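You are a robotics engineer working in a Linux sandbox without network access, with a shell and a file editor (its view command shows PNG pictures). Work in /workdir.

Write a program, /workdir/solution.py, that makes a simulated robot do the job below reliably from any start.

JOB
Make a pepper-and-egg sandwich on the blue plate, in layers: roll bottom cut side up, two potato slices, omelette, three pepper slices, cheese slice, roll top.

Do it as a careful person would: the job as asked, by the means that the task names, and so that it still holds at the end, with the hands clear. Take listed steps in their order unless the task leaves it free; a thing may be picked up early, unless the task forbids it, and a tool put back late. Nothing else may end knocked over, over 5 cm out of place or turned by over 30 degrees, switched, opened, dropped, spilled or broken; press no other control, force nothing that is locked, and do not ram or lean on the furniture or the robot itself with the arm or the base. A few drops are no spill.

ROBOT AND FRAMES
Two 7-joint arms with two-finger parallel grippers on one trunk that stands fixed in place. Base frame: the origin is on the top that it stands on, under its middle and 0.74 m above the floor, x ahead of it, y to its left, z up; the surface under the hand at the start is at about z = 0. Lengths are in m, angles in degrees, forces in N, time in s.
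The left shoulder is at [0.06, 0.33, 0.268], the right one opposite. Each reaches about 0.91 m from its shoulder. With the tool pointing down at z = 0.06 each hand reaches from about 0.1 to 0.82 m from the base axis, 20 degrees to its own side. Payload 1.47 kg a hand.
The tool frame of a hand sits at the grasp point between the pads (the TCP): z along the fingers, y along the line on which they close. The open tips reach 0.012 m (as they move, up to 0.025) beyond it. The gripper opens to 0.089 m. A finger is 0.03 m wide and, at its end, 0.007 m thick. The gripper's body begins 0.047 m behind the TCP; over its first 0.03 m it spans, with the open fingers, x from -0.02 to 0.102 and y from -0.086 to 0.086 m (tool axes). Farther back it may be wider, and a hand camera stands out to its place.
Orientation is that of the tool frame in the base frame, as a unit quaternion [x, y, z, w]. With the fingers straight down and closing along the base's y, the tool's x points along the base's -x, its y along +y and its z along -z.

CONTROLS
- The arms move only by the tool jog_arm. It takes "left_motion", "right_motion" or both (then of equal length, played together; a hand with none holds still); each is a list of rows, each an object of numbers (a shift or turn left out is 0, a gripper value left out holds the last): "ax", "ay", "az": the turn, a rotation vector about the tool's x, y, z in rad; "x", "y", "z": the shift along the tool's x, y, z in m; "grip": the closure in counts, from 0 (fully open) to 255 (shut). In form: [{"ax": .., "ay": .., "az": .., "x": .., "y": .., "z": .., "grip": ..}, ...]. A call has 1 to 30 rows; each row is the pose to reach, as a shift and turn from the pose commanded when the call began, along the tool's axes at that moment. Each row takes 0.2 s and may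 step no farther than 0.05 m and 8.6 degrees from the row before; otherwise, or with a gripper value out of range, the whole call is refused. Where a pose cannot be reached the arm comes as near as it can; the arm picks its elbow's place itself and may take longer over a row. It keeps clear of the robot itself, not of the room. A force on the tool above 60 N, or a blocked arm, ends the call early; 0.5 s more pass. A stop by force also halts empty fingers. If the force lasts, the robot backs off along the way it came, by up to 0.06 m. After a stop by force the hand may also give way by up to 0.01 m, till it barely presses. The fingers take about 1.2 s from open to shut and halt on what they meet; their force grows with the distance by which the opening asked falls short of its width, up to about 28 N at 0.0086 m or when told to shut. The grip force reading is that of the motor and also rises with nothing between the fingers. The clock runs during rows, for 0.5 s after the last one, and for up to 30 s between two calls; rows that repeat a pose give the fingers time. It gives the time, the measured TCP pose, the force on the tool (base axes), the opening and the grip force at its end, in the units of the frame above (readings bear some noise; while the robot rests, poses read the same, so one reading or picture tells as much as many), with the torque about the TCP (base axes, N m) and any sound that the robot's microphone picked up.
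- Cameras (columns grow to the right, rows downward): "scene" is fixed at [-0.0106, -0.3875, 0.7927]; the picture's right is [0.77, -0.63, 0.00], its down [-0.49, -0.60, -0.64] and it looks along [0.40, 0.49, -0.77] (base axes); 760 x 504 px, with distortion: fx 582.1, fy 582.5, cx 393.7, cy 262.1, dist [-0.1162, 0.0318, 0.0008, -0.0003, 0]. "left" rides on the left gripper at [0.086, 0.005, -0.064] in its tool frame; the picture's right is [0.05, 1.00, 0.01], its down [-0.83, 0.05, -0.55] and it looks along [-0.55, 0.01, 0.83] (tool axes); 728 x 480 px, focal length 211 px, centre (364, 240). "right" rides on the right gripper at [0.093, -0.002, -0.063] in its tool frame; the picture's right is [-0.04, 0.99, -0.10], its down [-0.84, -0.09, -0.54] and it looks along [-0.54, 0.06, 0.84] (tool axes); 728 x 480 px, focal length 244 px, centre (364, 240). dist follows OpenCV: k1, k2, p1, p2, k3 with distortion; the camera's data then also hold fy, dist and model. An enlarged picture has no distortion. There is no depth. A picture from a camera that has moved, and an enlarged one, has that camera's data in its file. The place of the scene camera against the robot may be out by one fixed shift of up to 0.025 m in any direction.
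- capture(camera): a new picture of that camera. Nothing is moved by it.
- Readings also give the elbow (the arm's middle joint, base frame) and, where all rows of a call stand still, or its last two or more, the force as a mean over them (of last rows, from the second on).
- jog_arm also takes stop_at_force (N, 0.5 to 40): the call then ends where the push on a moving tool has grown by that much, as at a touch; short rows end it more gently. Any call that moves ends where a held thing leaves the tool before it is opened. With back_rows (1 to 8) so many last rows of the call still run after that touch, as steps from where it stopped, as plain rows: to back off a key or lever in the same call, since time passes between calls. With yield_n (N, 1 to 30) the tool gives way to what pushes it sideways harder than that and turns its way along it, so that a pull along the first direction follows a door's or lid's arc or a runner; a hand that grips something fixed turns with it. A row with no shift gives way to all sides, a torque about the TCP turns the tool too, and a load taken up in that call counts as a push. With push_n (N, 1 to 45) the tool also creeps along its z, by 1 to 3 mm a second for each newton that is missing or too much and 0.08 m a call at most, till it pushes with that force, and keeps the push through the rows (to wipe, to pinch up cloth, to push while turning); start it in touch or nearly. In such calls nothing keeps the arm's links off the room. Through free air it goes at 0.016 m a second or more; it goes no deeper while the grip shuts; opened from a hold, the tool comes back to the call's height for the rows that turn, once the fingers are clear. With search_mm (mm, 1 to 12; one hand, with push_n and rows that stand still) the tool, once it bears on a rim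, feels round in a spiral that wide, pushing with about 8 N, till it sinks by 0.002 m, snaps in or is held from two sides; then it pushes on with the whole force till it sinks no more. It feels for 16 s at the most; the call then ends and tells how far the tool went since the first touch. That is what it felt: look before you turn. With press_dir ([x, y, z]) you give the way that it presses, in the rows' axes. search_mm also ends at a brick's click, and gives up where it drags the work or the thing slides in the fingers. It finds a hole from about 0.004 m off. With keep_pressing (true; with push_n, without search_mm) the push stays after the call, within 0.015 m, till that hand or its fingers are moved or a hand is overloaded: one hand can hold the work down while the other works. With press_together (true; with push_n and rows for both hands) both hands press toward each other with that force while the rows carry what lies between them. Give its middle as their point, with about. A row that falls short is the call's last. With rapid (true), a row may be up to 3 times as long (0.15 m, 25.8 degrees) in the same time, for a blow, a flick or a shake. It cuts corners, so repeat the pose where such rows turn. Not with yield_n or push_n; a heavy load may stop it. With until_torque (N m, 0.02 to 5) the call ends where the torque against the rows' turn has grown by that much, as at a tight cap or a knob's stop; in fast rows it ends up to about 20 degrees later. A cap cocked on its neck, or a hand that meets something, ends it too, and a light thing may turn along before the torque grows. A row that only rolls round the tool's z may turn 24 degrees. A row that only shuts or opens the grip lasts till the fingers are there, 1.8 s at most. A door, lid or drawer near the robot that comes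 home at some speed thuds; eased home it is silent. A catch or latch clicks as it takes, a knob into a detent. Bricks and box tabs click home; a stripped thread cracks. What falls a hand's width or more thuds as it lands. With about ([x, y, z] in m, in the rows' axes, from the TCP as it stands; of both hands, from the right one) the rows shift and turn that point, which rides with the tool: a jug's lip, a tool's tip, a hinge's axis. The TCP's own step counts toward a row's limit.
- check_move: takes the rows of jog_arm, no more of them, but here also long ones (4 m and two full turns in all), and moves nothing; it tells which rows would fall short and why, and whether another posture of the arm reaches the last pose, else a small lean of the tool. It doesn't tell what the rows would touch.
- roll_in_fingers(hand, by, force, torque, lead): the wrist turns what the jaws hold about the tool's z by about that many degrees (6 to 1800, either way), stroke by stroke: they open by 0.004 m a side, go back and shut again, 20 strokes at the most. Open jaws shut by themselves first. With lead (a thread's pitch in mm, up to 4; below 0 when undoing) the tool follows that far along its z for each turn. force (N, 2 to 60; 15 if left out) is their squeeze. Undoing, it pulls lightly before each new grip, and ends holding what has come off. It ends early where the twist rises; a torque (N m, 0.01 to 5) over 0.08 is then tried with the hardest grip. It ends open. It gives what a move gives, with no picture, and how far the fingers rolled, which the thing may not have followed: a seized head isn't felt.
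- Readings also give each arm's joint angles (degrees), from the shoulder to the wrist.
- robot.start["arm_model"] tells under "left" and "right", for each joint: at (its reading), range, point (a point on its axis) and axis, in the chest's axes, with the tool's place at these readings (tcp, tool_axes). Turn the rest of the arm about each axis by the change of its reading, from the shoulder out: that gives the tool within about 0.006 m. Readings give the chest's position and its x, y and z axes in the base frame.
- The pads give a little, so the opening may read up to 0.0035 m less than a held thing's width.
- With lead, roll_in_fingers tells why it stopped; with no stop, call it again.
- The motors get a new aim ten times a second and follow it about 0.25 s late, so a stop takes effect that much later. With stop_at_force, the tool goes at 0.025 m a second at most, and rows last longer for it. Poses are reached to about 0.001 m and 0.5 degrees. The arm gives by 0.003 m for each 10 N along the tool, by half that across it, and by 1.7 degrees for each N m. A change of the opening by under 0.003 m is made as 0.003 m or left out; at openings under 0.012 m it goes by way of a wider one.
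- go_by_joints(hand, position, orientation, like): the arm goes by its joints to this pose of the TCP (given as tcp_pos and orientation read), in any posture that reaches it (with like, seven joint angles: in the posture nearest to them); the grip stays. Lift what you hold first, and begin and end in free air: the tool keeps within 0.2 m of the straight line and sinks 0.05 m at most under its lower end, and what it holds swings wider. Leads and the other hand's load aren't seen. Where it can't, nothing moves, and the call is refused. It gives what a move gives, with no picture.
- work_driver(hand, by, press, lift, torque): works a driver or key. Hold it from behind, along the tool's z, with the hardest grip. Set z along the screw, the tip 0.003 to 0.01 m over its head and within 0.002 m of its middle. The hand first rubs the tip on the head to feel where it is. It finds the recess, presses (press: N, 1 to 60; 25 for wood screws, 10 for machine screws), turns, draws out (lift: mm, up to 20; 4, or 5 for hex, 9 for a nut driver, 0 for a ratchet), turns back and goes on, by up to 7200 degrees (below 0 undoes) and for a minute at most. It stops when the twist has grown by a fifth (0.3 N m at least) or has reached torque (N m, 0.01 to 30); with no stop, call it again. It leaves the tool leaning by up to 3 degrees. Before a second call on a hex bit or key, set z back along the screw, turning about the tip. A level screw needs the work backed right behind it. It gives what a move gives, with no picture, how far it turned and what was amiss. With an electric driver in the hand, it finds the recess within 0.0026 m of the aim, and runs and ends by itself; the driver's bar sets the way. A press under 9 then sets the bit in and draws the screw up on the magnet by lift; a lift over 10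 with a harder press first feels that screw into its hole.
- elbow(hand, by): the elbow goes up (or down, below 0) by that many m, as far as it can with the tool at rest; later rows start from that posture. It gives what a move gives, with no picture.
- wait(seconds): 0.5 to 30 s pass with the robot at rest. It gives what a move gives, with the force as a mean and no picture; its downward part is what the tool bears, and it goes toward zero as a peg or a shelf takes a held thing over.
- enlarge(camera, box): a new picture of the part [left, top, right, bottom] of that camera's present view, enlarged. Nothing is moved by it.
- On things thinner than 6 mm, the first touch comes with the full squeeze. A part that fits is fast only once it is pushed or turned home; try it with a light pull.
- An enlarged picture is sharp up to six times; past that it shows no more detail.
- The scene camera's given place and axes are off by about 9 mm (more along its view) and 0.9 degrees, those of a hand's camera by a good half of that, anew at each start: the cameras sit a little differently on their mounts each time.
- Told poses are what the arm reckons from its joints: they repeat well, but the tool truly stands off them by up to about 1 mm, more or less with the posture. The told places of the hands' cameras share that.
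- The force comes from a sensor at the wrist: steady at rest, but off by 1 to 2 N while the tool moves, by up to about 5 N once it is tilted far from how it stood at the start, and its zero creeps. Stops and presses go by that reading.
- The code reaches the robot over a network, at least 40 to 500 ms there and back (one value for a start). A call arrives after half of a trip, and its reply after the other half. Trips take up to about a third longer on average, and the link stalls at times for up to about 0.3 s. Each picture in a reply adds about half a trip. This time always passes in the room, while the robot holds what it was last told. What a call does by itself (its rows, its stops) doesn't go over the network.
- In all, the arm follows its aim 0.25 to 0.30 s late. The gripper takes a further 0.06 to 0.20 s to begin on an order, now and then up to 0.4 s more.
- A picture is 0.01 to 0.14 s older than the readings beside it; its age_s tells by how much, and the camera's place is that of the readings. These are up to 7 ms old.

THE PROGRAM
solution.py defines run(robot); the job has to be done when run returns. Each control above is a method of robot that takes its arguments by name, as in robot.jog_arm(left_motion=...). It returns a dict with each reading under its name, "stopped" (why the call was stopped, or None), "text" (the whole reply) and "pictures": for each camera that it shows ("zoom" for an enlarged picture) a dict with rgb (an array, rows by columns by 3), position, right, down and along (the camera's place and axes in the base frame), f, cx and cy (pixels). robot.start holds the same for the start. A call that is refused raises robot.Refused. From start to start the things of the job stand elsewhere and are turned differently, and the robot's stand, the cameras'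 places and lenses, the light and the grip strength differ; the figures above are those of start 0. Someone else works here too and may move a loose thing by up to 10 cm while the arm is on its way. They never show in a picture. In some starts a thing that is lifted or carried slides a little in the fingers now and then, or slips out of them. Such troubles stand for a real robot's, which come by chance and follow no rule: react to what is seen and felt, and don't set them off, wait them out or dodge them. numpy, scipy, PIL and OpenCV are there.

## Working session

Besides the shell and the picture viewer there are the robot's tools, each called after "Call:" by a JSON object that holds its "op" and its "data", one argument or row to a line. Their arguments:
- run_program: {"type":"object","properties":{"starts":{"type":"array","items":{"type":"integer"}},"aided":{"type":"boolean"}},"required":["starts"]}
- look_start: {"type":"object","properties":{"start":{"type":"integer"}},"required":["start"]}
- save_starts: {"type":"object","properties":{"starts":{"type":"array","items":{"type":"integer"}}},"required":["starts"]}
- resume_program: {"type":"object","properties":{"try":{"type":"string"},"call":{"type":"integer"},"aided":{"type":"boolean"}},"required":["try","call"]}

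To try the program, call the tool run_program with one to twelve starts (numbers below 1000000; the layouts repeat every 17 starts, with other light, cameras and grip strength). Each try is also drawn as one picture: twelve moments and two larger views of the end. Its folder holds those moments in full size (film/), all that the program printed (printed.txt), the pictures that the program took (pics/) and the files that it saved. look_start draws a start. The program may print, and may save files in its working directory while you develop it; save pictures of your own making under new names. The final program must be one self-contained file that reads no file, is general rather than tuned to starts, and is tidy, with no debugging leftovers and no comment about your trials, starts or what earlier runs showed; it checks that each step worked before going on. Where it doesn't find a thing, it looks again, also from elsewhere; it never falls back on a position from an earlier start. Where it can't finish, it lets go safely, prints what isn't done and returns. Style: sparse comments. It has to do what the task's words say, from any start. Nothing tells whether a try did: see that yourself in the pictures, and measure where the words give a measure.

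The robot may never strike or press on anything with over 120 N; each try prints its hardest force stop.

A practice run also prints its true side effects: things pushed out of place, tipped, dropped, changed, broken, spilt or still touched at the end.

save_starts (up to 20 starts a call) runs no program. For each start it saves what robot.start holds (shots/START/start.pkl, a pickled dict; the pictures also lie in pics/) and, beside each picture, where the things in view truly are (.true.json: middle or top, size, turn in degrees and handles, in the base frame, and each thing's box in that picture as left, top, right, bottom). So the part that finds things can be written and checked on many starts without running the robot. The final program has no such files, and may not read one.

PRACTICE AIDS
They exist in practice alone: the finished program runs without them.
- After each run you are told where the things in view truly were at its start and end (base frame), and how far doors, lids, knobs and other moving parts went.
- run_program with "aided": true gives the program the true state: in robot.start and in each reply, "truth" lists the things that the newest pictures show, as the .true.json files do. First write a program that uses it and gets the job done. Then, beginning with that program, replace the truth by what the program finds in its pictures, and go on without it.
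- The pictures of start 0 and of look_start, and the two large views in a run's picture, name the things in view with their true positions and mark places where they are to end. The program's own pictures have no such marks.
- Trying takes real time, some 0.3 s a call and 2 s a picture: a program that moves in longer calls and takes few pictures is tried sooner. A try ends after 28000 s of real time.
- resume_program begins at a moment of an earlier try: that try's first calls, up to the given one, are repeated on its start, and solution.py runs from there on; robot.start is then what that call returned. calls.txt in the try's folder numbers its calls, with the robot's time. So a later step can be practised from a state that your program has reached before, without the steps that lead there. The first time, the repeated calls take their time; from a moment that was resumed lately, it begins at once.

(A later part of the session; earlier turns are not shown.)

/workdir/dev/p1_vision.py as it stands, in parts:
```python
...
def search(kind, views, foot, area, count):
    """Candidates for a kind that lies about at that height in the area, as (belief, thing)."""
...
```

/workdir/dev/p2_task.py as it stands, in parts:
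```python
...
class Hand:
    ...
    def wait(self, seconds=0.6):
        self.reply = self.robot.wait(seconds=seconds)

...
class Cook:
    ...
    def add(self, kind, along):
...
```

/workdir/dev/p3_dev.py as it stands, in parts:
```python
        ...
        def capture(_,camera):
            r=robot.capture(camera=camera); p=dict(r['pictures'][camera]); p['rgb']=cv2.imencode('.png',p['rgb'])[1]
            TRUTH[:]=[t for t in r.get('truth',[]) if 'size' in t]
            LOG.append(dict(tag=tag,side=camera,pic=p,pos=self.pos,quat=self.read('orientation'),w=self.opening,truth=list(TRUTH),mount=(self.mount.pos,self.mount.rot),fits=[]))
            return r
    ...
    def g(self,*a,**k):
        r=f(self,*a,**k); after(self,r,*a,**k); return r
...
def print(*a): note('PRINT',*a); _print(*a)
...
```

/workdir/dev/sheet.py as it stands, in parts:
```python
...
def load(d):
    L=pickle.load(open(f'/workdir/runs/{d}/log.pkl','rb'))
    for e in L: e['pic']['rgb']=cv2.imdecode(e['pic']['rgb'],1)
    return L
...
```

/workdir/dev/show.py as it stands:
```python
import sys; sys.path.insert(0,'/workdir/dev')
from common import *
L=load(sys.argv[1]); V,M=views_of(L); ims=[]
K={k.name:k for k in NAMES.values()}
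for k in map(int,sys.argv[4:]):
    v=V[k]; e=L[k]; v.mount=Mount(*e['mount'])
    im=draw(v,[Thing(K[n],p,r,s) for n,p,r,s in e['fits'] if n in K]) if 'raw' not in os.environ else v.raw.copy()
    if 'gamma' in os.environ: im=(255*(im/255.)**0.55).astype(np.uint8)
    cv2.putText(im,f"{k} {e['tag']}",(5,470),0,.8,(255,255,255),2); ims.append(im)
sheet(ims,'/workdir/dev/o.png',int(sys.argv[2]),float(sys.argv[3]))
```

```bash
cd /workdir && cat > dev/n.sh <<'EOF'
# usage: n.sh run pattern [after] [before]
grep -v '^    b' /workdir/runs/$1/notes.txt | grep -E -A${3:-0} -B${4:-0} "$2" | grep -v '^--' | sed 's/ slice//; s/stopped in row//' | cut -c1-165
EOF
echo S10; tail -20 runs/018_start10/notes.txt | cut -c1-150; echo S2; bash dev/n.sh 018_start2 'omelette' 2; echo S0;  bash dev/n.sh 018_start0 'omelette'; echo S3;  bash dev/n.sh 018_start3 'omelette'
```

```text
S10
  carry [-0.2 0.1 0.0] t380.2 [373.5 -42.5 89.0] w49.7/47.4 g6.6 Fz-0.5
  feel True left [0.0 -0.4 10.6] t382.2 [373.7 -43.0 83.6] w49.7/47.4 g5.6 Fz-0.1
  #43 check b0.67 v1.0 d[2.1 0.2 2.3] cheese slice [372.9 -40.9 65.5] y109 t0 s[125.8 49.8] ERR [-0.1 -0.9 3.5] y-0 t0
GRIP left (0, 0) merit 12.0 gaps 14.0 lean -0
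  #44 confirm b0.76 v1.0 d[-0.4 -0.1 0.1] roll top [226.6 -1.5 15.6] y102 t13 s[160.9 58.2] ERR [-0.4 -0.5 2.6] y0 t-2
  feel True left [-0.5 -0.3 1.9] t400.2 [225.9 -1.8 18.7] w72.0/72.1 g0.1 Fz0.7
  #45 confirm b0.65 v1.0 d[0.5 0.0 0.2] roll top [226.5 -1.0 15.8] y102 t13 s[161.5 58.2] ERR [-0.5 -0.0 2.8] y0 t-2
  STOP stopped in row 3 (left hand): the held thing left the tool; the commanded p t403.6 [224.1 -1.1 23.9] w59.5/52.6 g1.3 Fz-0.3
    close t405.2 [224.1 -1.1 24.0] w53.3/52.6 g0.9 Fz0.4
  STOP stopped in row 3 (left hand): the held thing left the tool; the commanded p t408.8 [223.8 -0.9 24.2] w49.1/44.1 g7.0 Fz1.1
    close t410.4 [223.7 -1.3 24.4] w45.2/44.1 g1.9 Fz0.4
    close t412.3 [223.6 -1.3 24.4] w42.9/41.0 g3.9 Fz-0.1
  pinch 58.1 True t412.3 [223.6 -1.3 24.4] w42.9/41.0 g3.9 Fz-0.1 left [ 37   7  28 151 -41  24  25]
  carry [0.3 0.5 -0.3] t415.2 [223.9 -0.8 112.5] w42.9/41.0 g4.3 Fz-0.1
  carry [0.4 0.1 -0.6] t417.4 [374.0 -41.7 112.2] w42.4/41.0 g4.0 Fz-0.2
  #46 measure_held b-1.18 v0.7 d[-9.3 -0.6 3.4] roll top [377.9 -50.8 106.4] y110 t2 s[159.5 42.4] ERR [4.9 -8.8 6.4] y1 t-2
  #46 place b0.94 v0.7 d[0.1 -0.2 0.3] blue plate [373.8 -43.4 13.4] y109 t1 s[230.0 140.9] ERR [-0.2 -0.4 2.4] y0 t1
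  carry [-0.8 -0.7 0.2] t418.8 [372.8 -42.5 100.0] w42.9/41.0 g3.7 Fz-0.4
  feel True left [-0.7 0.2 7.9] t421.2 [372.9 -41.6 91.7] w42.4/41.0 g4.1 Fz0.0
  #47 check b0.68 v1.0 d[0.0 -0.2 -1.6] roll top [373.3 -42.0 79.9] y110 t0 s[159.8 57.3] ERR [0.3 -0.0 1.9] y1 t0
S2
  #20 confirm b0.82 v1.0 d[-1.2 -0.7 0.1] omelette [219.0 -291.8 21.5] y93 t0 s[138.3 54.7] ERR [0.0 0.2 -1.5] y0 t0
  feel True left [0.2 -0.1 5.2] t246.1 [219.7 -291.8 35.4] w66.8/66.3 g0.0 Fz0.4
  #21 confirm b0.81 v1.0 d[0.0 -0.0 0.2] omelette [219.1 -291.7 21.6] y93 t0 s[138.2 54.4] ERR [0.1 0.3 -1.4] y0 t0
    close t249.6 [220.0 -291.8 39.6] w54.0/50.1 g10.1 Fz1.5
    close t251.0 [220.0 -291.8 39.4] w54.7/51.7 g7.6 Fz2.4
  #22 measure_held b0.80 v0.8 d[-14.8 -0.3 -1.1] omelette [262.9 -60.4 73.2] y89 t7 s[139.6 53.3] ERR [-0.1 -13.4 -2.8] y0 t7
  #22 place b0.96 v0.5 d[0.5 0.0 0.1] blue plate [261.5 -45.3 18.6] y89 t0 s[227.0 139.9] ERR [0.5 0.7 -1.4] y0 t0
  carry [-0.4 -0.0 -0.4] t258.7 [260.9 -29.2 77.3] w54.7/51.7 g7.2 Fz-1.3
  #23 check b0.68 v1.0 d[3.9 0.2 -0.4] omelette [262.1 -42.8 50.9] y89 t0 s[139.0 53.3] ERR [1.1 -27.8 -0.1] y-3 t0
GRIP right (0, 0) merit 12.0 gaps 14.0 lean -0
  #24 confirm b0.93 v1.0 d[-0.4 -0.3 0.1] pepper [339.1 -252.1 18.9] y118 t0 s[63.2 18.2] ERR [0.1 -0.1 -1.1] y-0 t0
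S0
  #20 confirm b0.87 v1.0 d[-2.1 -1.1 -0.1] omelette [261.1 -182.7 22.9] y91 t0 s[137.8 54.9] ERR [0.1 -2.7 -0.1] y0 t0
  #21 confirm b0.88 v0.8 d[-0.0 -0.1 -0.2] omelette [261.2 -182.7 22.7] y91 t0 s[137.6 54.5] ERR [0.2 -2.7 -0.3] y0 t0
  #22 measure_held b0.79 v0.8 d[-10.6 0.9 -0.1] omelette [315.3 37.0 73.4] y105 t3 s[138.9 54.6] ERR [3.3 -13.0 0.4] y-0 t2
  #23 check b0.84 v1.0 d[3.8 -0.8 1.5] omelette [312.1 51.6 53.4] y106 t3 s[139.9 54.7] ERR [3.1 -9.4 1.4] y-0 t3
S3
  #20 confirm b0.81 v1.0 d[-0.7 -0.5 -0.0] omelette [279.6 -233.2 17.5] y90 t0 s[135.7 55.1] ERR [0.6 -0.2 -1.5] y0 t0
  #21 confirm b0.82 v0.9 d[-1.9 0.3 -0.2] omelette [279.3 -235.1 17.3] y90 t0 s[137.1 54.3] ERR [0.3 -2.1 -1.7] y0 t0
  #22 measure_held b0.79 v0.8 d[-2.3 -0.4 -2.7] omelette [292.3 50.4 63.9] y79 t1 s[137.4 54.4] ERR [0.3 -2.6 -4.1] y0 t1
  #23 check b0.75 v1.0 d[1.4 -0.1 1.1] omelette [291.2 53.6 46.0] y80 t0 s[137.5 54.7] ERR [0.2 -1.4 -2.0] y1 t0
```

```bash
cd /workdir && grep -E " (40[0-5])\.[0-9] s" runs/018_start10/calls.txt; cat > solution.py <<'EOF'
import cv2,numpy as np,pickle
def run(robot):
    out=[]
    def so(w,n=3,**k):
        return robot.jog_arm(left_motion=[{'grip':255*(1-w/88.7),**k}]*n)
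    cal=[]
    for i,w in enumerate((52.6,52.6,52,51,50)):
        r=so(w,1,x=0.0003*(-1)**i); print(w,r['time'],r['left_gripper_width'],r['left_gripper_force'],r['stopped'])
        ims=[robot.capture(camera='left')['pictures']['left']['rgb'][300:312,214:514] for _ in range(14)]
        r=robot.wait(seconds=0.5); print('   ',r['time'],r['left_gripper_width'],r['left_gripper_force'])
        so(72)
        out.append(np.vstack(ims))
    cv2.imwrite('m.png',cv2.resize(np.hstack(out)[...,::-1],None,fx=1,fy=2))
EOF
```

```text
218 400.2 s jog_arm
219 401.2 s jog_arm
220 401.3 s capture
221 403.6 s jog_arm
222 405.2 s wait
```

Call:
{"op": "resume_program", "data": {
  "try": "018_start10",
  "call": 219
}}

```text
start 10: the program ran to its end; ended at 432 s after 85 calls; force stops 0; side effects: the hand isn't clear of sub roll top; picture: runs/019_start10/film.png
truly, at the start (base frame, m): roll bottom middle [0.49, 0.315, 0.011], turned 37.0 degrees; potato slice middle [0.441, -0.333, 0.013], turned -48.0 degrees; potato slice middle [0.51, -0.335, 0.013], turned -142.0 degrees; omelette middle [0.352, -0.291, 0.015], turned 119.0 degrees; roasted pepper slice middle [0.39, -0.217, 0.011], turned -117.0 degrees; roasted pepper slice middle [0.451, -0.228, 0.011], turned -94.0 degrees; roasted pepper slice middle [0.51, -0.233, 0.011], turned -50.0 degrees; cheese slice middle [0.29, 0.18, 0.029], turned 0.0 degrees; roll top middle [0.227, -0.001, 0.013], turned 102.0 degrees; blue oval plate middle [0.374, -0.043, 0.011], turned -71.0 degrees; cheddar block middle [0.29, 0.183, 0.015], turned 160.0 degrees; beech cutting board middle [0.394, -0.045, -0.003], turned -85.0 degrees; black griddle middle [0.421, -0.277, 0.01], turned 101.0 degrees
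truly, at the end (base frame, m): roll bottom middle [0.375, -0.043, 0.016], turned 109.0 degrees; potato slice middle [0.387, -0.081, 0.031], turned -70.0 degrees; potato slice middle [0.363, -0.01, 0.031], turned -159.0 degrees; omelette middle [0.375, -0.041, 0.044], turned 110.0 degrees; roasted pepper slice middle [0.363, -0.006, 0.056], turned -161.0 degrees; roasted pepper slice middle [0.387, -0.076, 0.056], turned -160.0 degrees; roasted pepper slice middle [0.372, -0.044, 0.056], turned 19.0 degrees; cheese slice middle [0.373, -0.04, 0.062], turned 109.0 degrees; roll top middle [0.226, -0.001, 0.013], turned 102.0 degrees; blue oval plate middle [0.374, -0.043, 0.011], turned -71.0 degrees; beech cutting board middle [0.394, -0.045, -0.003], turned -85.0 degrees; cheddar block middle [0.29, 0.183, 0.015], turned 160.0 degrees; napkin middle [0.23, -0.624, 0.008], its own corners [[0.275, -0.591, -0.008], [0.331, -0.661, -0.008], [0.235, -0.692, -0.008], [0.137, -0.508, -0.008]], 33% lying open; black griddle middle [0.421, -0.277, 0.01], turned 101.0 degrees
52.6 403.4 0.0585 1.6 stopped in row 1 (left hand): the held thing left the tool; the commanded pose is now the measured one
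    406.3 0.0528 0.7
52.6 409.2 0.0533 1.2 None
    412.2 0.0541 2.7
52 415.1 0.0525 1.1 None
    417.9 0.052 0.6
51 420.8 0.0515 1.4 None
    423.6 0.0515 0.9
50 427.2 0.0507 1.1 None
    430.0 0.0507 0.6
```

View /workdir/runs/019_start10/m.png

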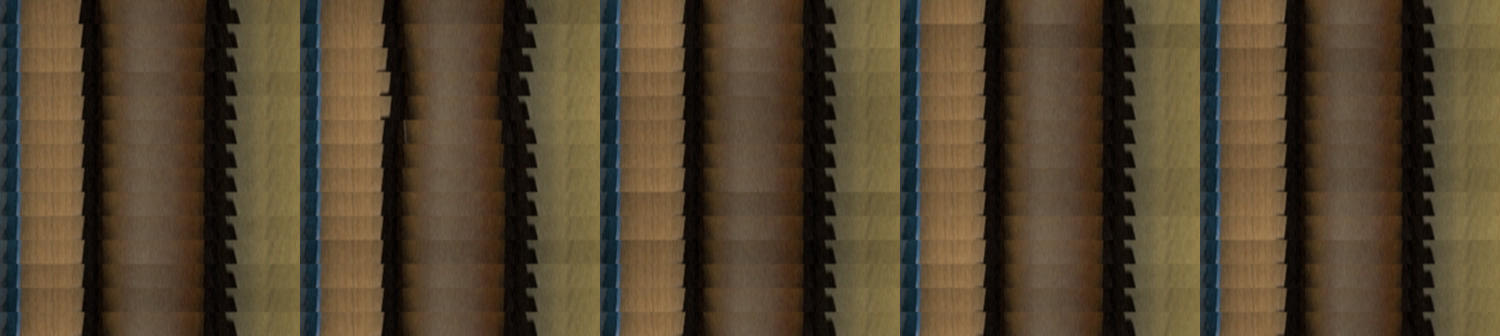

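```bash
cd /workdir && cat > dev/pinches.py <<'EOF'
import sys,glob,re
for d in sorted(glob.glob('/workdir/runs/'+sys.argv[1])):
    kind=None; seq=[]; out={}
    for l in open(d+'/notes.txt'):
        m=re.search(r'confirm .*\] ([a-z ]+) \[',l)
        if m: kind=m[1]; seq=[]
        if 'STOP' in l: seq.append('STOP')
        m=re.search(r'close .* w([\d.]+)/([\d.]+) g([\d.]+)',l)
        if m: seq.append(tuple(map(float,m.groups())))
        m=re.search(r'pinch ([\d.]+)',l)
        if m:
            w=float(m[1]); out.setdefault(kind,[]).append(' '.join(s if s=='STOP' else f'{w-s[0]:.1f}+{s[0]-s[1]:.1f}:{s[2]}' for s in seq))
    print(d.split('start')[-1],'; '.join(f"{k.replace('roll ','')[:3]} {' | '.join(v)}" for k,v in out.items() if re.search(sys.argv[2],k)))
EOF
python3 dev/pinches.py '018*' roll;  python3 dev/pinches.py '018*' 'pot|om|pep|che'; gamma=1 python3 dev/show.py 018_start2 2 0.9 21 22 23 26
```

```text
0 bot 4.0+1.5:2.5 6.1+2.5:6.3; top STOP 5.4+0.1:1.6 10.1+3.9:7.3 9.8+2.6:6.9
10 bot 5.2+0.3:0.7 13.2+0.8:4.6 15.0+2.1:5.5; top STOP 4.8+0.7:0.9 STOP 12.9+1.1:1.9 15.2+1.9:3.9
14 bot 4.1+1.4:1.7 6.9+2.1:5.4; top 4.5+1.0:2.0 7.3+2.3:4.8
2 bot STOP 4.4+1.1:1.9 8.5+1.8:5.9
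3 bot 5.0+0.5:2.2 STOP 9.9+0.8:2.1 11.8+2.0:4.3; top 5.2+0.3:0.7 12.1+1.9:5.0
6 bot STOP 4.7+0.8:1.5 10.5+2.9:5.7; top 5.4+0.1:0.9 12.0+2.0:7.3
0 bot 4.0+1.5:2.5 6.1+2.5:6.3; pot 1.2+2.1:3.8 | 1.5+1.8:4.5; ome -0.3+3.6:9.6 -0.6+2.6:7.1; pep 0.1+3.2:6.8 0.1+2.3:8.1 | 0.4+2.9:6.9 | 1.0+2.3:5.0; che 1.0+2.3:6.1
10 bot 5.2+0.3:0.7 13.2+0.8:4.6 15.0+2.1:5.5; pot 1.0+2.3:5.4 | 0.4+2.9:7.2; ome 1.6+1.7:4.6; pep 1.0+2.3:5.0 | 0.8+2.5:6.1 | 0.7+2.6:5.5; che -0.6+3.9:10.2 -0.6+2.3:6.1
14 bot 4.1+1.4:1.7 6.9+2.1:5.4; pot 0.9+2.4:5.3 | 0.9+2.4:6.1; ome -0.9+4.2:10.7 -1.6+3.0:7.2; pep -0.1+3.4:7.1 -0.1+2.3:5.3 | 0.0+3.3:8.1 -0.4+2.7:5.9 | 0.1+3.2:7.1 0.1+2.3:7.2; che 0.2+3.1:6.8 0.2+2.3:6.8
2 bot STOP 4.4+1.1:1.9 8.5+1.8:5.9; pot 1.3+2.0:3.8 | 1.3+2.0:5.4; ome -0.6+3.9:10.1 -1.3+3.0:7.6; pep -0.6+3.9:10.0 -0.6+2.3:6.8 | 0.6+2.7:6.5 | -0.2+3.5:10.1 -0.2+2.3:6.5
3 bot 5.0+0.5:2.2 STOP 9.9+0.8:2.1 11.8+2.0:4.3; pot 0.1+3.2:7.2 0.1+2.3:7.5 | -0.1+3.4:8.3 -0.1+2.3:6.0; ome 0.1+3.2:8.3 0.1+2.3:7.2; pep 0.0+3.3:7.6 0.0+2.3:6.5 | -0.1+3.4:7.6 -0.1+2.3:6.0 | -0.4+3.7:10.4 -0.9+2.8:6.3; che 0.5+2.8:7.9
6 bot STOP 4.7+0.8:1.5 10.5+2.9:5.7; pot 1.6+1.7:3.9 | 1.2+2.1:3.8; ome 1.6+1.7:3.6; pep 0.9+2.4:5.8 | 1.7+1.6:3.9 | 1.0+2.3:6.1; che 0.2+3.1:8.1 0.2+2.3:7.8
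```

View /workdir/dev/o.png

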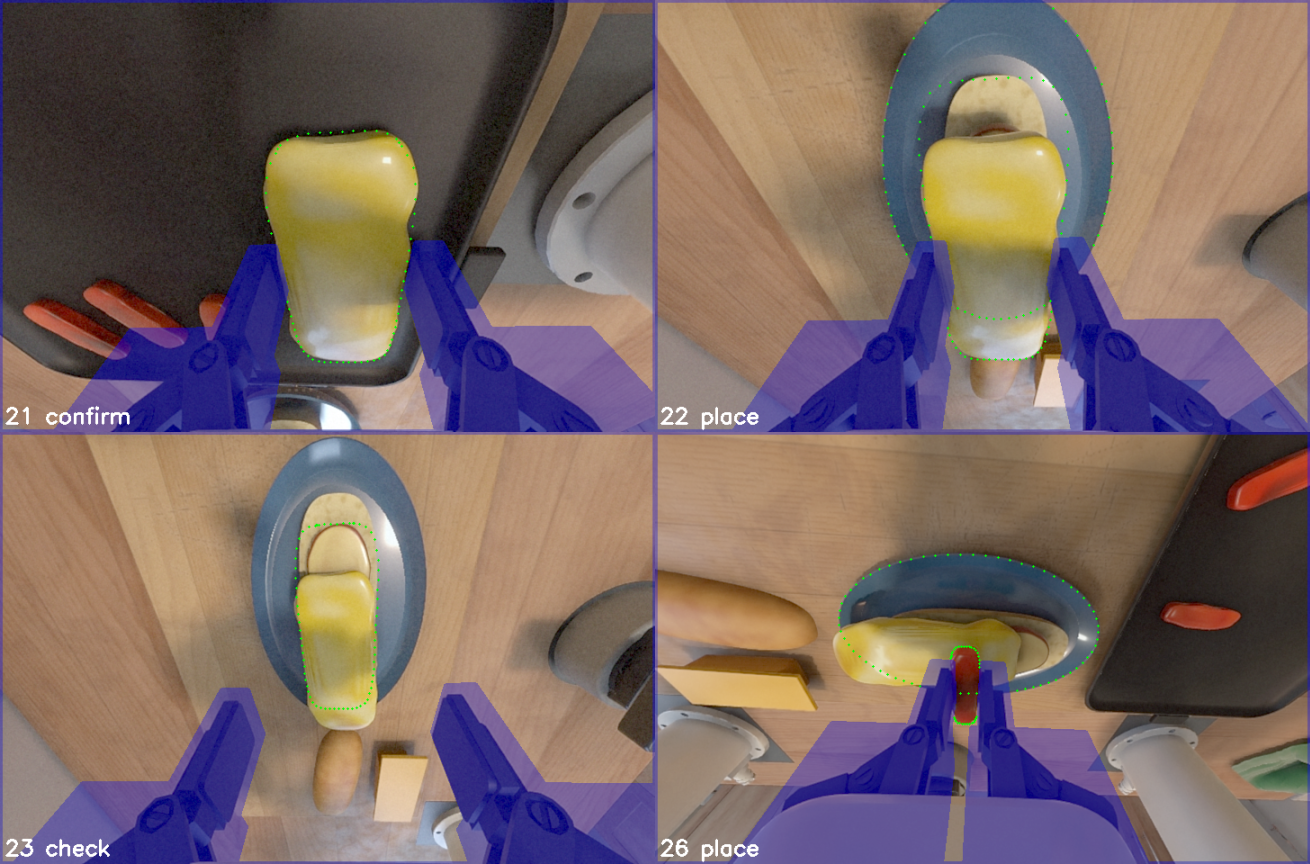

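```bash
cd /workdir && bash dev/n.sh 018_start3 'measure_held|check' | cut -c1-140; echo;  bash dev/n.sh 018_start2 '#22 place' 3 3; for r in 0 10 14 2 6; do bash dev/n.sh 018_start$r 'measure_held' | sed -E 's/ \[[^]]*\] y[-0-9]+ t[0-9]+ s\[[^]]*\]//; s/measure_held //' | awk '{printf "%s;", $0} END{print ""}' | sed 's/  */ /g'; done; python3 - <<'EOF'
import sys; sys.path.insert(0,'/workdir/dev')
import pickle
for r in (2,3):
  L=pickle.load(open(f'/workdir/runs/018_start{r}/log.pkl','rb'))
  print([(i,[(round(t['centre'][1]*1000),t['tilt']) for t in e['truth'] if t['name']=='omelette']) for i,e in enumerate(L) if 21<i<44 and e['tag'] in ('place','check')])
EOF
```

```text
  #10 measure_held b-0.01 v0.7 d[-0.6 -0.3 0.5] roll bottom [290.2 51.0 66.7] y80 t0 s[159.9 46.0] ERR [0.2 -0.0 -1.3] y1 t0
  #11 check b0.96 v1.0 d[0.9 -0.7 -2.4] roll bottom [291.0 52.6 15.6] y80 t1 s[160.3 57.6] ERR [1.0 1.6 -5.4] y1 t1
  #14 measure_held b0.84 v0.6 d[7.6 -1.0 2.8] potato [286.7 26.5 66.6] y80 t3 s[60.1 43.2] ERR [2.7 7.5 0.6] y-0 t3
  #15 check b0.80 v1.0 d[-7.8 1.6 2.1] potato [282.0 12.1 31.8] y80 t3 s[60.5 43.3] ERR [0.0 0.1 -3.2] y1 t3
  #18 measure_held b0.91 v0.6 d[8.8 -0.4 3.3] potato [299.9 94.9 67.2] y79 t2 s[60.9 43.0] ERR [1.9 8.9 1.2] y-2 t-1
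  #19 check b0.74 v1.0 d[-5.9 -0.0 2.2] potato [295.5 80.4 31.8] y79 t3 s[61.4 43.2] ERR [0.5 3.4 -3.2] y-1 t3
  #22 measure_held b0.79 v0.8 d[-2.3 -0.4 -2.7] omelette [292.3 50.4 63.9] y79 t1 s[137.4 54.4] ERR [0.3 -2.6 -4.1] y0 t1
  #23 check b0.75 v1.0 d[1.4 -0.1 1.1] omelette [291.2 53.6 46.0] y80 t0 s[137.5 54.7] ERR [0.2 -1.4 -2.0] y1 t0
  #26 measure_held b0.72 v0.4 d[-1.8 -0.7 0.2] pepper [293.2 53.6 79.8] y169 t5 s[61.7 19.1] ERR [1.2 0.6 -0.2] y-1 t4
  #27 check b0.87 v1.0 d[0.8 0.3 -0.8] pepper [290.2 52.3 57.2] y170 t0 s[61.7 19.0] ERR [0.2 0.3 -2.8] y-0 t0
  #30 measure_held b0.81 v0.4 d[-1.3 -1.1 -2.6] pepper [283.1 16.3 85.5] y-10 t0 s[62.2 19.0] ERR [0.1 -0.7 -2.5] y0 t0
  #31 check b0.92 v1.0 d[-0.4 1.4 -0.7] pepper [285.2 18.1 57.3] y-11 t0 s[62.1 18.9] ERR [0.2 1.1 -2.7] y-0 t0
  #34 measure_held b0.73 v0.4 d[-0.0 -0.5 -1.3] pepper [297.8 88.7 88.2] y168 t1 s[63.2 18.2] ERR [-0.2 1.7 -0.8] y-1 t1
  #35 check b0.89 v1.0 d[-2.0 -1.9 -0.1] pepper [299.8 89.8 57.8] y170 t1 s[63.1 18.2] ERR [0.8 0.8 -2.2] y0 t1
  #38 measure_held b0.85 v0.8 d[0.9 0.0 -2.3] cheese [291.1 52.8 83.9] y79 t0 s[124.9 50.0] ERR [0.1 0.8 -1.1] y0 t0
  #39 check b0.73 v1.0 d[-0.2 0.2 0.3] cheese [291.1 52.9 65.2] y80 t1 s[124.9 50.1] ERR [0.1 0.9 -0.8] y-0 t1
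  #42 measure_held b-0.38 v0.8 d[-1.9 -0.0 -0.4] roll top [290.5 50.5 103.3] y80 t4 s[158.3 45.1] ERR [-0.5 -1.5 3.3] y-0 t3
  #43 check b0.73 v1.0 d[0.3 -0.1 -0.4] roll top [291.3 52.2 80.7] y80 t0 s[158.3 57.5] ERR [0.3 0.2 -1.3] y-0 t0

  carry [-0.5 -0.2 -0.7] t253.1 [219.5 -292.0 90.6] w54.7/51.7 g6.9 Fz-1.5
  carry [0.9 0.2 1.0] t256.5 [262.7 -45.8 92.3] w54.7/51.7 g7.8 Fz-1.7
  #22 measure_held b0.80 v0.8 d[-14.8 -0.3 -1.1] omelette [262.9 -60.4 73.2] y89 t7 s[139.6 53.3] ERR [-0.1 -13.4 -2.8] y0 t7
  #22 place b0.96 v0.5 d[0.5 0.0 0.1] blue plate [261.5 -45.3 18.6] y89 t0 s[227.0 139.9] ERR [0.5 0.7 -1.4] y0 t0
  carry [-0.4 -0.0 -0.4] t258.7 [260.9 -29.2 77.3] w54.7/51.7 g7.2 Fz-1.3
  feel True left [0.6 -0.8 14.0] t260.3 [261.9 -30.0 75.7] w54.7/51.7 g7.0 Fz0.0
  #23 check b0.68 v1.0 d[3.9 0.2 -0.4] omelette [262.1 -42.8 50.9] y89 t0 s[139.0 53.3] ERR [1.1 -27.8 -0.1] y-3 t0
 #10 b0.75 v0.8 d[-0.1 0.2 1.2] roll bottom ERR [-0.1 0.2 0.6] y-0 t0; #14 b0.84 v0.6 d[-6.3 -0.3 1.5] potato ERR [-1.3 5.1 0.8] y-1 t4; #18 b0.81 v0.6 d[6.5 0.4 1.5] potato ERR [-1.0 5.4 1.3] y-1 t4; #22 b0.79 v0.8 d[-10.6 0.9 -0.1] omelette ERR [3.3 -13.0 0.4] y-0 t2; #26 b0.74 v0.4 d[-1.0 0.4 -1.7] pepper ERR [0.6 -0.1 -0.7] y-1 t2; #30 b0.74 v0.4 d[-2.1 -0.2 -2.0] pepper ERR [1.5 -0.5 -2.3] y-1 t1; #34 b0.67 v0.4 d[-1.8 -0.3 -1.6] pepper ERR [2.0 0.7 -1.9] y0 t0; #38 b0.83 v0.8 d[1.2 0.2 -0.9] cheese ERR [0.1 -0.1 -0.8] y0 t1; #42 b0.16 v0.8 d[-0.3 0.0 -1.9] roll top ERR [0.7 0.2 7.2] y-0 t1;
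 #10 b-0.33 v0.6 d[-0.9 -0.3 2.5] roll bottom ERR [0.0 -1.3 4.5] y-0 t0; #14 b0.91 v0.6 d[7.0 -0.6 2.7] potato ERR [-2.1 6.5 4.9] y-2 t6; #18 b0.85 v0.7 d[-0.2 -0.2 0.2] potato ERR [-0.6 -0.6 2.3] y-2 t-0; #22 b0.90 v0.7 d[-1.3 0.1 -1.6] omelette ERR [-0.1 -1.0 -0.2] y0 t1; #26 b0.59 v0.3 d[-4.7 -1.1 -3.3] pepper ERR [2.4 1.3 -1.2] y1 t0; #30 b0.62 v0.3 d[-1.2 -0.3 -1.2] pepper ERR [-0.8 -0.6 0.0] y-1 t1; #38 b0.69 v0.4 d[-1.8 -0.3 -1.2] pepper ERR [-1.1 -1.3 -0.5] y0 t0; #42 b0.77 v0.7 d[-0.2 -0.1 4.5] cheese ERR [0.6 -2.9 4.7] y0 t0; #46 b-1.18 v0.7 d[-9.3 -0.6 3.4] roll top ERR [4.9 -8.8 6.4] y1 t-2;
 #10 b0.75 v0.8 d[0.3 0.1 -1.4] roll bottom ERR [-0.5 0.5 -3.8] y-0 t-0; #14 b0.76 v0.7 d[-0.2 -1.7 -1.6] potato ERR [-0.9 -0.7 -4.8] y-0 t1; #18 b0.73 v0.7 d[0.1 0.8 1.9] potato ERR [-0.2 2.0 -1.3] y-1 t1; #22 b0.81 v0.8 d[1.4 -1.2 -2.2] omelette ERR [-0.1 -0.5 -5.6] y1 t1; #26 b0.88 v0.5 d[-3.0 -0.3 -3.3] pepper ERR [-1.4 0.7 -4.9] y0 t1; #30 b0.86 v0.5 d[-1.2 0.6 -1.4] pepper ERR [-0.8 1.9 -2.9] y-1 t1; #34 b0.84 v0.5 d[0.0 -0.1 -0.8] pepper ERR [0.8 1.2 -3.5] y-1 t2; #38 b0.86 v0.8 d[0.4 0.0 -2.7] cheese ERR [0.6 1.0 -3.1] y-0 t1; #42 b0.51 v0.8 d[0.5 0.3 -0.4] roll top ERR [0.2 1.0 -1.8] y0 t-1;
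 #10 b0.68 v0.8 d[-1.0 -0.5 0.5] roll bottom ERR [-0.1 0.8 -1.3] y1 t0; #14 b0.77 v0.7 d[-4.3 0.0 -3.8] potato ERR [-0.0 -4.5 -6.1] y-0 t2; #18 b0.80 v0.6 d[-7.9 -0.1 4.0] potato ERR [-0.1 4.5 -1.7] y-1 t5; #22 b0.80 v0.8 d[-14.8 -0.3 -1.1] omelette ERR [-0.1 -13.4 -2.8] y0 t7; #26 b0.77 v0.4 d[-0.8 -0.0 0.1] pepper ERR [-0.9 0.7 -2.4] y1 t-1; #30 b0.80 v0.5 d[3.0 -0.0 -2.6] pepper ERR [-2.9 0.2 -4.0] y-0 t1; #37 b0.57 v0.4 d[8.4 -1.8 1.5] pepper ERR [8.0 -1.4 1.0] y-1 t6;
 #10 b0.37 v0.8 d[-0.8 0.2 0.4] roll bottom ERR [0.3 -0.2 2.3] y-0 t1; #14 b0.86 v0.6 d[5.6 -0.0 1.1] potato ERR [2.5 5.3 1.9] y-1 t4; #18 b0.83 v0.6 d[5.8 -0.1 1.8] potato ERR [2.5 6.4 2.1] y-1 t4; #22 b0.85 v0.8 d[1.7 -0.1 -2.5] omelette ERR [1.4 1.7 -2.7] y-0 t2; #26 b0.87 v0.4 d[-5.0 -0.6 -4.6] pepper ERR [5.0 -1.4 -3.5] y-0 t2; #30 b0.74 v0.4 d[-2.5 -0.3 -1.9] pepper ERR [2.4 0.1 -1.7] y-0 t1; #34 b0.77 v0.4 d[4.1 0.0 -4.2] pepper ERR [3.6 -0.9 -3.0] y0 t0; #38 b0.80 v0.8 d[0.4 0.2 0.4] cheese ERR [0.5 -0.1 0.1] y-0 t0; #42 b-0.08 v0.8 d[-0.2 -0.4 1.8] roll top ERR [-0.6 -1.2 1.8] y-0 t-0;
[(22, [(-47, 0)]), (23, [(-15, 0)]), (26, [(-15, 0)]), (27, [(-12, 0)]), (30, [(-12, 0)]), (31, [(-12, 0)]), (37, [(-12, 0)]), (38, [(-12, 0)])]
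[(22, [(53, 0)]), (23, [(55, 0)]), (26, [(55, 0)]), (27, [(56, 0)]), (30, [(56, 0)]), (31, [(57, 0)]), (34, [(57, 0)]), (35, [(60, 0)]), (38, [(60, 0)]), (39, [(60, 0)]), (42, [(60, 0)]), (43, [(60, 0)])]
```

```bash
cd /workdir && grep -B2 -m1 "close" runs/018_start0/notes.txt | cut -c1-100; grep -E " (9[3-9]|10[0-2])\.[0-9] s" runs/018_start0/calls.txt | tr '\n' ';'; cat > solution.py <<'EOF'
def run(robot):
    def so(w,n=3,q=False):
        r=robot.jog_arm(left_motion=[{'grip':255*(1-w/88.7)}]*n)
        if not q or r['stopped']: print(f"{w}:{r['left_gripper_width']*1000:.1f}/{r['left_gripper_force']}",'STOP' if r['stopped'] else '',end=' ')
        return r
    so(37); so(37,10); so(70); so(44); so(70)
EOF
```

```text
  feel True left [0.8 -0.2 5.3] t99.8 [546.2 188.4 19.0] w71.9/72.2 g0.3 Fz0.6
  #9 confirm b0.90 v0.9 d[0.1 0.0 0.1] roll bottom [545.5 188.7 7.6] y92 t1 s[160.3 58.4] ERR [0.5 0
    close t102.6 [545.8 188.7 26.0] w54.2/52.7 g2.5 Fz2.8
36 93.6 s jog_arm;37 93.7 s capture;38 95.3 s jog_arm;39 96.7 s jog_arm;40 99.8 s jog_arm;41 100.9 s jog_arm;42 101.0 s capture;43 102.6 s jog_arm;
```

Call:
{"op": "resume_program", "data": {
  "try": "007_start10",
  "call": 38
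}}

```text
start 10: the program ran to its end; ended at 111 s after 5 calls; force stops 0; side effects: sub roll bottom broken; the hand isn't clear of sub roll bottom; picture: runs/020_start10/film.png
truly, at the start (base frame, m): roll bottom middle [0.49, 0.315, 0.011], turned 37.0 degrees; potato slice middle [0.441, -0.333, 0.013], turned -48.0 degrees; potato slice middle [0.51, -0.335, 0.013], turned -142.0 degrees; omelette middle [0.352, -0.291, 0.015], turned 119.0 degrees; roasted pepper slice middle [0.39, -0.217, 0.011], turned -117.0 degrees; roasted pepper slice middle [0.451, -0.228, 0.011], turned -94.0 degrees; roasted pepper slice middle [0.51, -0.233, 0.011], turned -50.0 degrees; cheese slice middle [0.29, 0.18, 0.029], turned 0.0 degrees; roll top middle [0.227, -0.001, 0.013], turned 102.0 degrees; blue oval plate middle [0.374, -0.043, 0.011], turned -71.0 degrees; cheddar block middle [0.29, 0.183, 0.015], turned 160.0 degrees; beech cutting board middle [0.394, -0.045, -0.003], turned -85.0 degrees; black griddle middle [0.421, -0.277, 0.01], turned 101.0 degrees
truly, at the end (base frame, m): roll bottom middle [0.49, 0.316, 0.01], turned 37.0 degrees; potato slice middle [0.441, -0.333, 0.013], turned -48.0 degrees; potato slice middle [0.51, -0.335, 0.013], turned -142.0 degrees; omelette middle [0.352, -0.291, 0.015], turned 119.0 degrees; roasted pepper slice middle [0.39, -0.217, 0.011], turned -117.0 degrees; roasted pepper slice middle [0.451, -0.228, 0.011], turned -94.0 degrees; roasted pepper slice middle [0.51, -0.233, 0.011], turned -50.0 degrees; cheese slice middle [0.29, 0.18, 0.029], turned 0.0 degrees; roll top middle [0.227, -0.001, 0.013], turned 102.0 degrees; blue oval plate middle [0.374, -0.043, 0.011], turned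 -71.0 degrees; cheddar block middle [0.29, 0.183, 0.015], turned 160.0 degrees; napkin middle [0.23, -0.624, 0.008], its own corners [[0.275, -0.591, -0.008], [0.331, -0.661, -0.008], [0.235, -0.692, -0.008], [0.137, -0.508, -0.008]], 33% lying open; beech cutting board middle [0.394, -0.045, -0.003], turned -85.0 degrees; black griddle middle [0.421, -0.278, 0.01], turned 101.0 degrees
37:40.0/7.0  37:40.0/6.7  70:70.5/0.0  44:44.7/4.0  70:70.5/0.1
```

```bash
cd /workdir && cat > dev/widths.py <<'EOF'
import sys,glob,re,numpy as np
out={}
for d in sorted(sum((glob.glob('/workdir/runs/'+g) for g in sys.argv[1:]),[])):
    ws=[];first=None;ang=0
    for l in open(d+'/notes.txt'):
        m=re.search(r'GRIP \w+ \((-?\d+)',l)
        if m: ws=[];first=None;ang=int(m[1])
        m=re.search(r'confirm .*\] ([a-z ]+) \[.* s\[[\d.]+ ([\d.]+)\]',l)
        if m: kind=m[1]; ws.append(float(m[2]))
        m=re.search(r'close .* w([\d.]+)/([\d.]+) g([\d.]+)',l)
        if m and first is None: first=float(m[1]); gap=first-float(m[2])
        m=re.search(r'pinch ([\d.]+)',l)
        if m and ang==0:
            w=58 if 'roll' in kind else first
            out.setdefault(kind,[]).append([float(m[1])-w,ws[0]-w,ws[-1]-w,w,gap])
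for k,v in out.items():
    v=np.array(v); print(k,len(v),'mean',v.mean(0).round(2),'sd',v.std(0).round(2),'gap',v[:,4].min().round(1),v[:,4].max().round(1))
EOF
python3 dev/widths.py '018*'; python3 - <<'EOF'
import json,glob,collections
S=collections.defaultdict(set)
for f in glob.glob('/workdir/shots/*/pics/*scene.true.json')+glob.glob('/workdir/shots/*/*scene.true.json'):
    d=json.load(open(f)); d=d if isinstance(d,list) else d.get('things',d.get('truth'))
    for t in d:
        if 'size' in t: S[t['name']].add(tuple(round(x*1000) for x in t['size']))
for k in S:
    if any(n in k for n in ('roll','slice','omel','plate')): print(k,sorted(S[k]))
EOF
```

```text
roll bottom 6 mean [ 0.72  0.42  0.32 58.    0.93] sd [0.47 0.56 0.65 0.   0.44] gap 0.3 1.5
potato slice 10 mean [ 1.    0.43  0.57 43.24  2.3 ] sd [0.54 0.54 0.49 1.11 0.54] gap 1.7 3.4
omelette 6 mean [ 0.25  0.55  0.22 54.95  3.05] sd [1.   0.66 0.84 0.64 1.  ] gap 1.7 4.2
pepper slice 18 mean [ 0.38  0.88  0.77 18.17  2.92] sd [0.59 0.52 0.53 0.25 0.59] gap 1.6 3.9
cheese slice 5 mean [ 2.600e-01  2.000e-02 -2.000e-01  4.966e+01  3.040e+00] sd [0.52 0.56 0.8  0.14 0.52] gap 2.3 3.9
roll top 5 mean [-0.32 -0.7  -0.64 58.    0.44] sd [0.43 0.54 0.69 0.   0.36] gap 0.1 1.0
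roll bottom [(160, 58, 17)]
potato slice [(58, 41, 11), (59, 42, 11), (60, 43, 11), (60, 43, 12), (61, 43, 11), (61, 43, 12), (62, 44, 11), (63, 44, 10), (63, 45, 11), (64, 46, 11), (66, 47, 11), (67, 47, 11)]
omelette [(142, 58, 15)]
roasted pepper slice [(61, 19, 9), (63, 19, 9), (64, 19, 8), (64, 19, 9), (65, 20, 9), (66, 20, 9), (67, 20, 9), (67, 20, 10), (69, 21, 9), (70, 21, 8)]
cheese slice [(125, 50, 5)]
roll top [(160, 58, 27)]
blue oval plate [(228, 139, 17)]
```

```bash
cd /workdir && sed -i 's/so(37); so(37,10); so(70); so(44); so(70)/so(42); so(42,20); so(70); so(49.6); so(70)/' solution.py
```

```text
(no output)
```

Call:
{"op": "resume_program", "data": {
  "try": "018_start0",
  "call": 42
}}

```text
start 0: the program ran to its end; ended at 112 s after 5 calls; force stops 0; side effects: the hand isn't clear of sub roll bottom; picture: runs/021_start0/film.png
truly, at the start (base frame, m): roll bottom middle [0.545, 0.188, 0.009], turned 91.0 degrees; potato slice middle [0.345, -0.279, 0.021], turned -19.0 degrees; potato slice middle [0.44, -0.273, 0.021], turned -7.0 degrees; omelette middle [0.261, -0.18, 0.023], turned 91.0 degrees; roasted pepper slice middle [0.33, -0.156, 0.02], turned -48.0 degrees; roasted pepper slice middle [0.376, -0.144, 0.02], turned 125.0 degrees; roasted pepper slice middle [0.446, -0.178, 0.02], turned -83.0 degrees; cheese slice middle [0.245, 0.243, 0.038], turned 107.0 degrees; roll top middle [0.169, 0.214, 0.019], turned 90.0 degrees; blue oval plate middle [0.312, 0.048, 0.02], turned -74.0 degrees; beech cutting board middle [0.34, 0.001, 0.006], turned -89.0 degrees; black griddle middle [0.339, -0.207, 0.018], turned 87.0 degrees; cheddar block middle [0.242, 0.247, 0.024], turned 97.0 degrees
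truly, at the end (base frame, m): roll bottom middle [0.546, 0.188, 0.009], turned 91.0 degrees; omelette middle [0.261, -0.18, 0.023], turned 91.0 degrees; roasted pepper slice middle [0.33, -0.156, 0.02], turned -48.0 degrees; roasted pepper slice middle [0.376, -0.144, 0.02], turned 125.0 degrees; roasted pepper slice middle [0.446, -0.178, 0.02], turned -83.0 degrees; cheese slice middle [0.245, 0.243, 0.038], turned 107.0 degrees; roll top middle [0.169, 0.214, 0.019], turned 90.0 degrees; blue oval plate middle [0.312, 0.048, 0.02], turned -74.0 degrees; beech cutting board middle [0.34, 0.001, 0.006], turned -89.0 degrees; cheddar block middle [0.242, 0.247, 0.024], turned 97.0 degrees; napkin middle [0.152, -0.535, 0.017], its own corners [[0.2, -0.508, 0.001], [0.248, -0.583, 0.001], [0.148, -0.604, 0.001], [0.072, -0.41, 0.001]], 33% lying open; black griddle middle [0.339, -0.207, 0.018], turned 87.0 degrees
42:47.7/12.9  42:47.7/12.7  70:69.8/0.1  49.6:52.1/5.4  70:70.4/0.1
```

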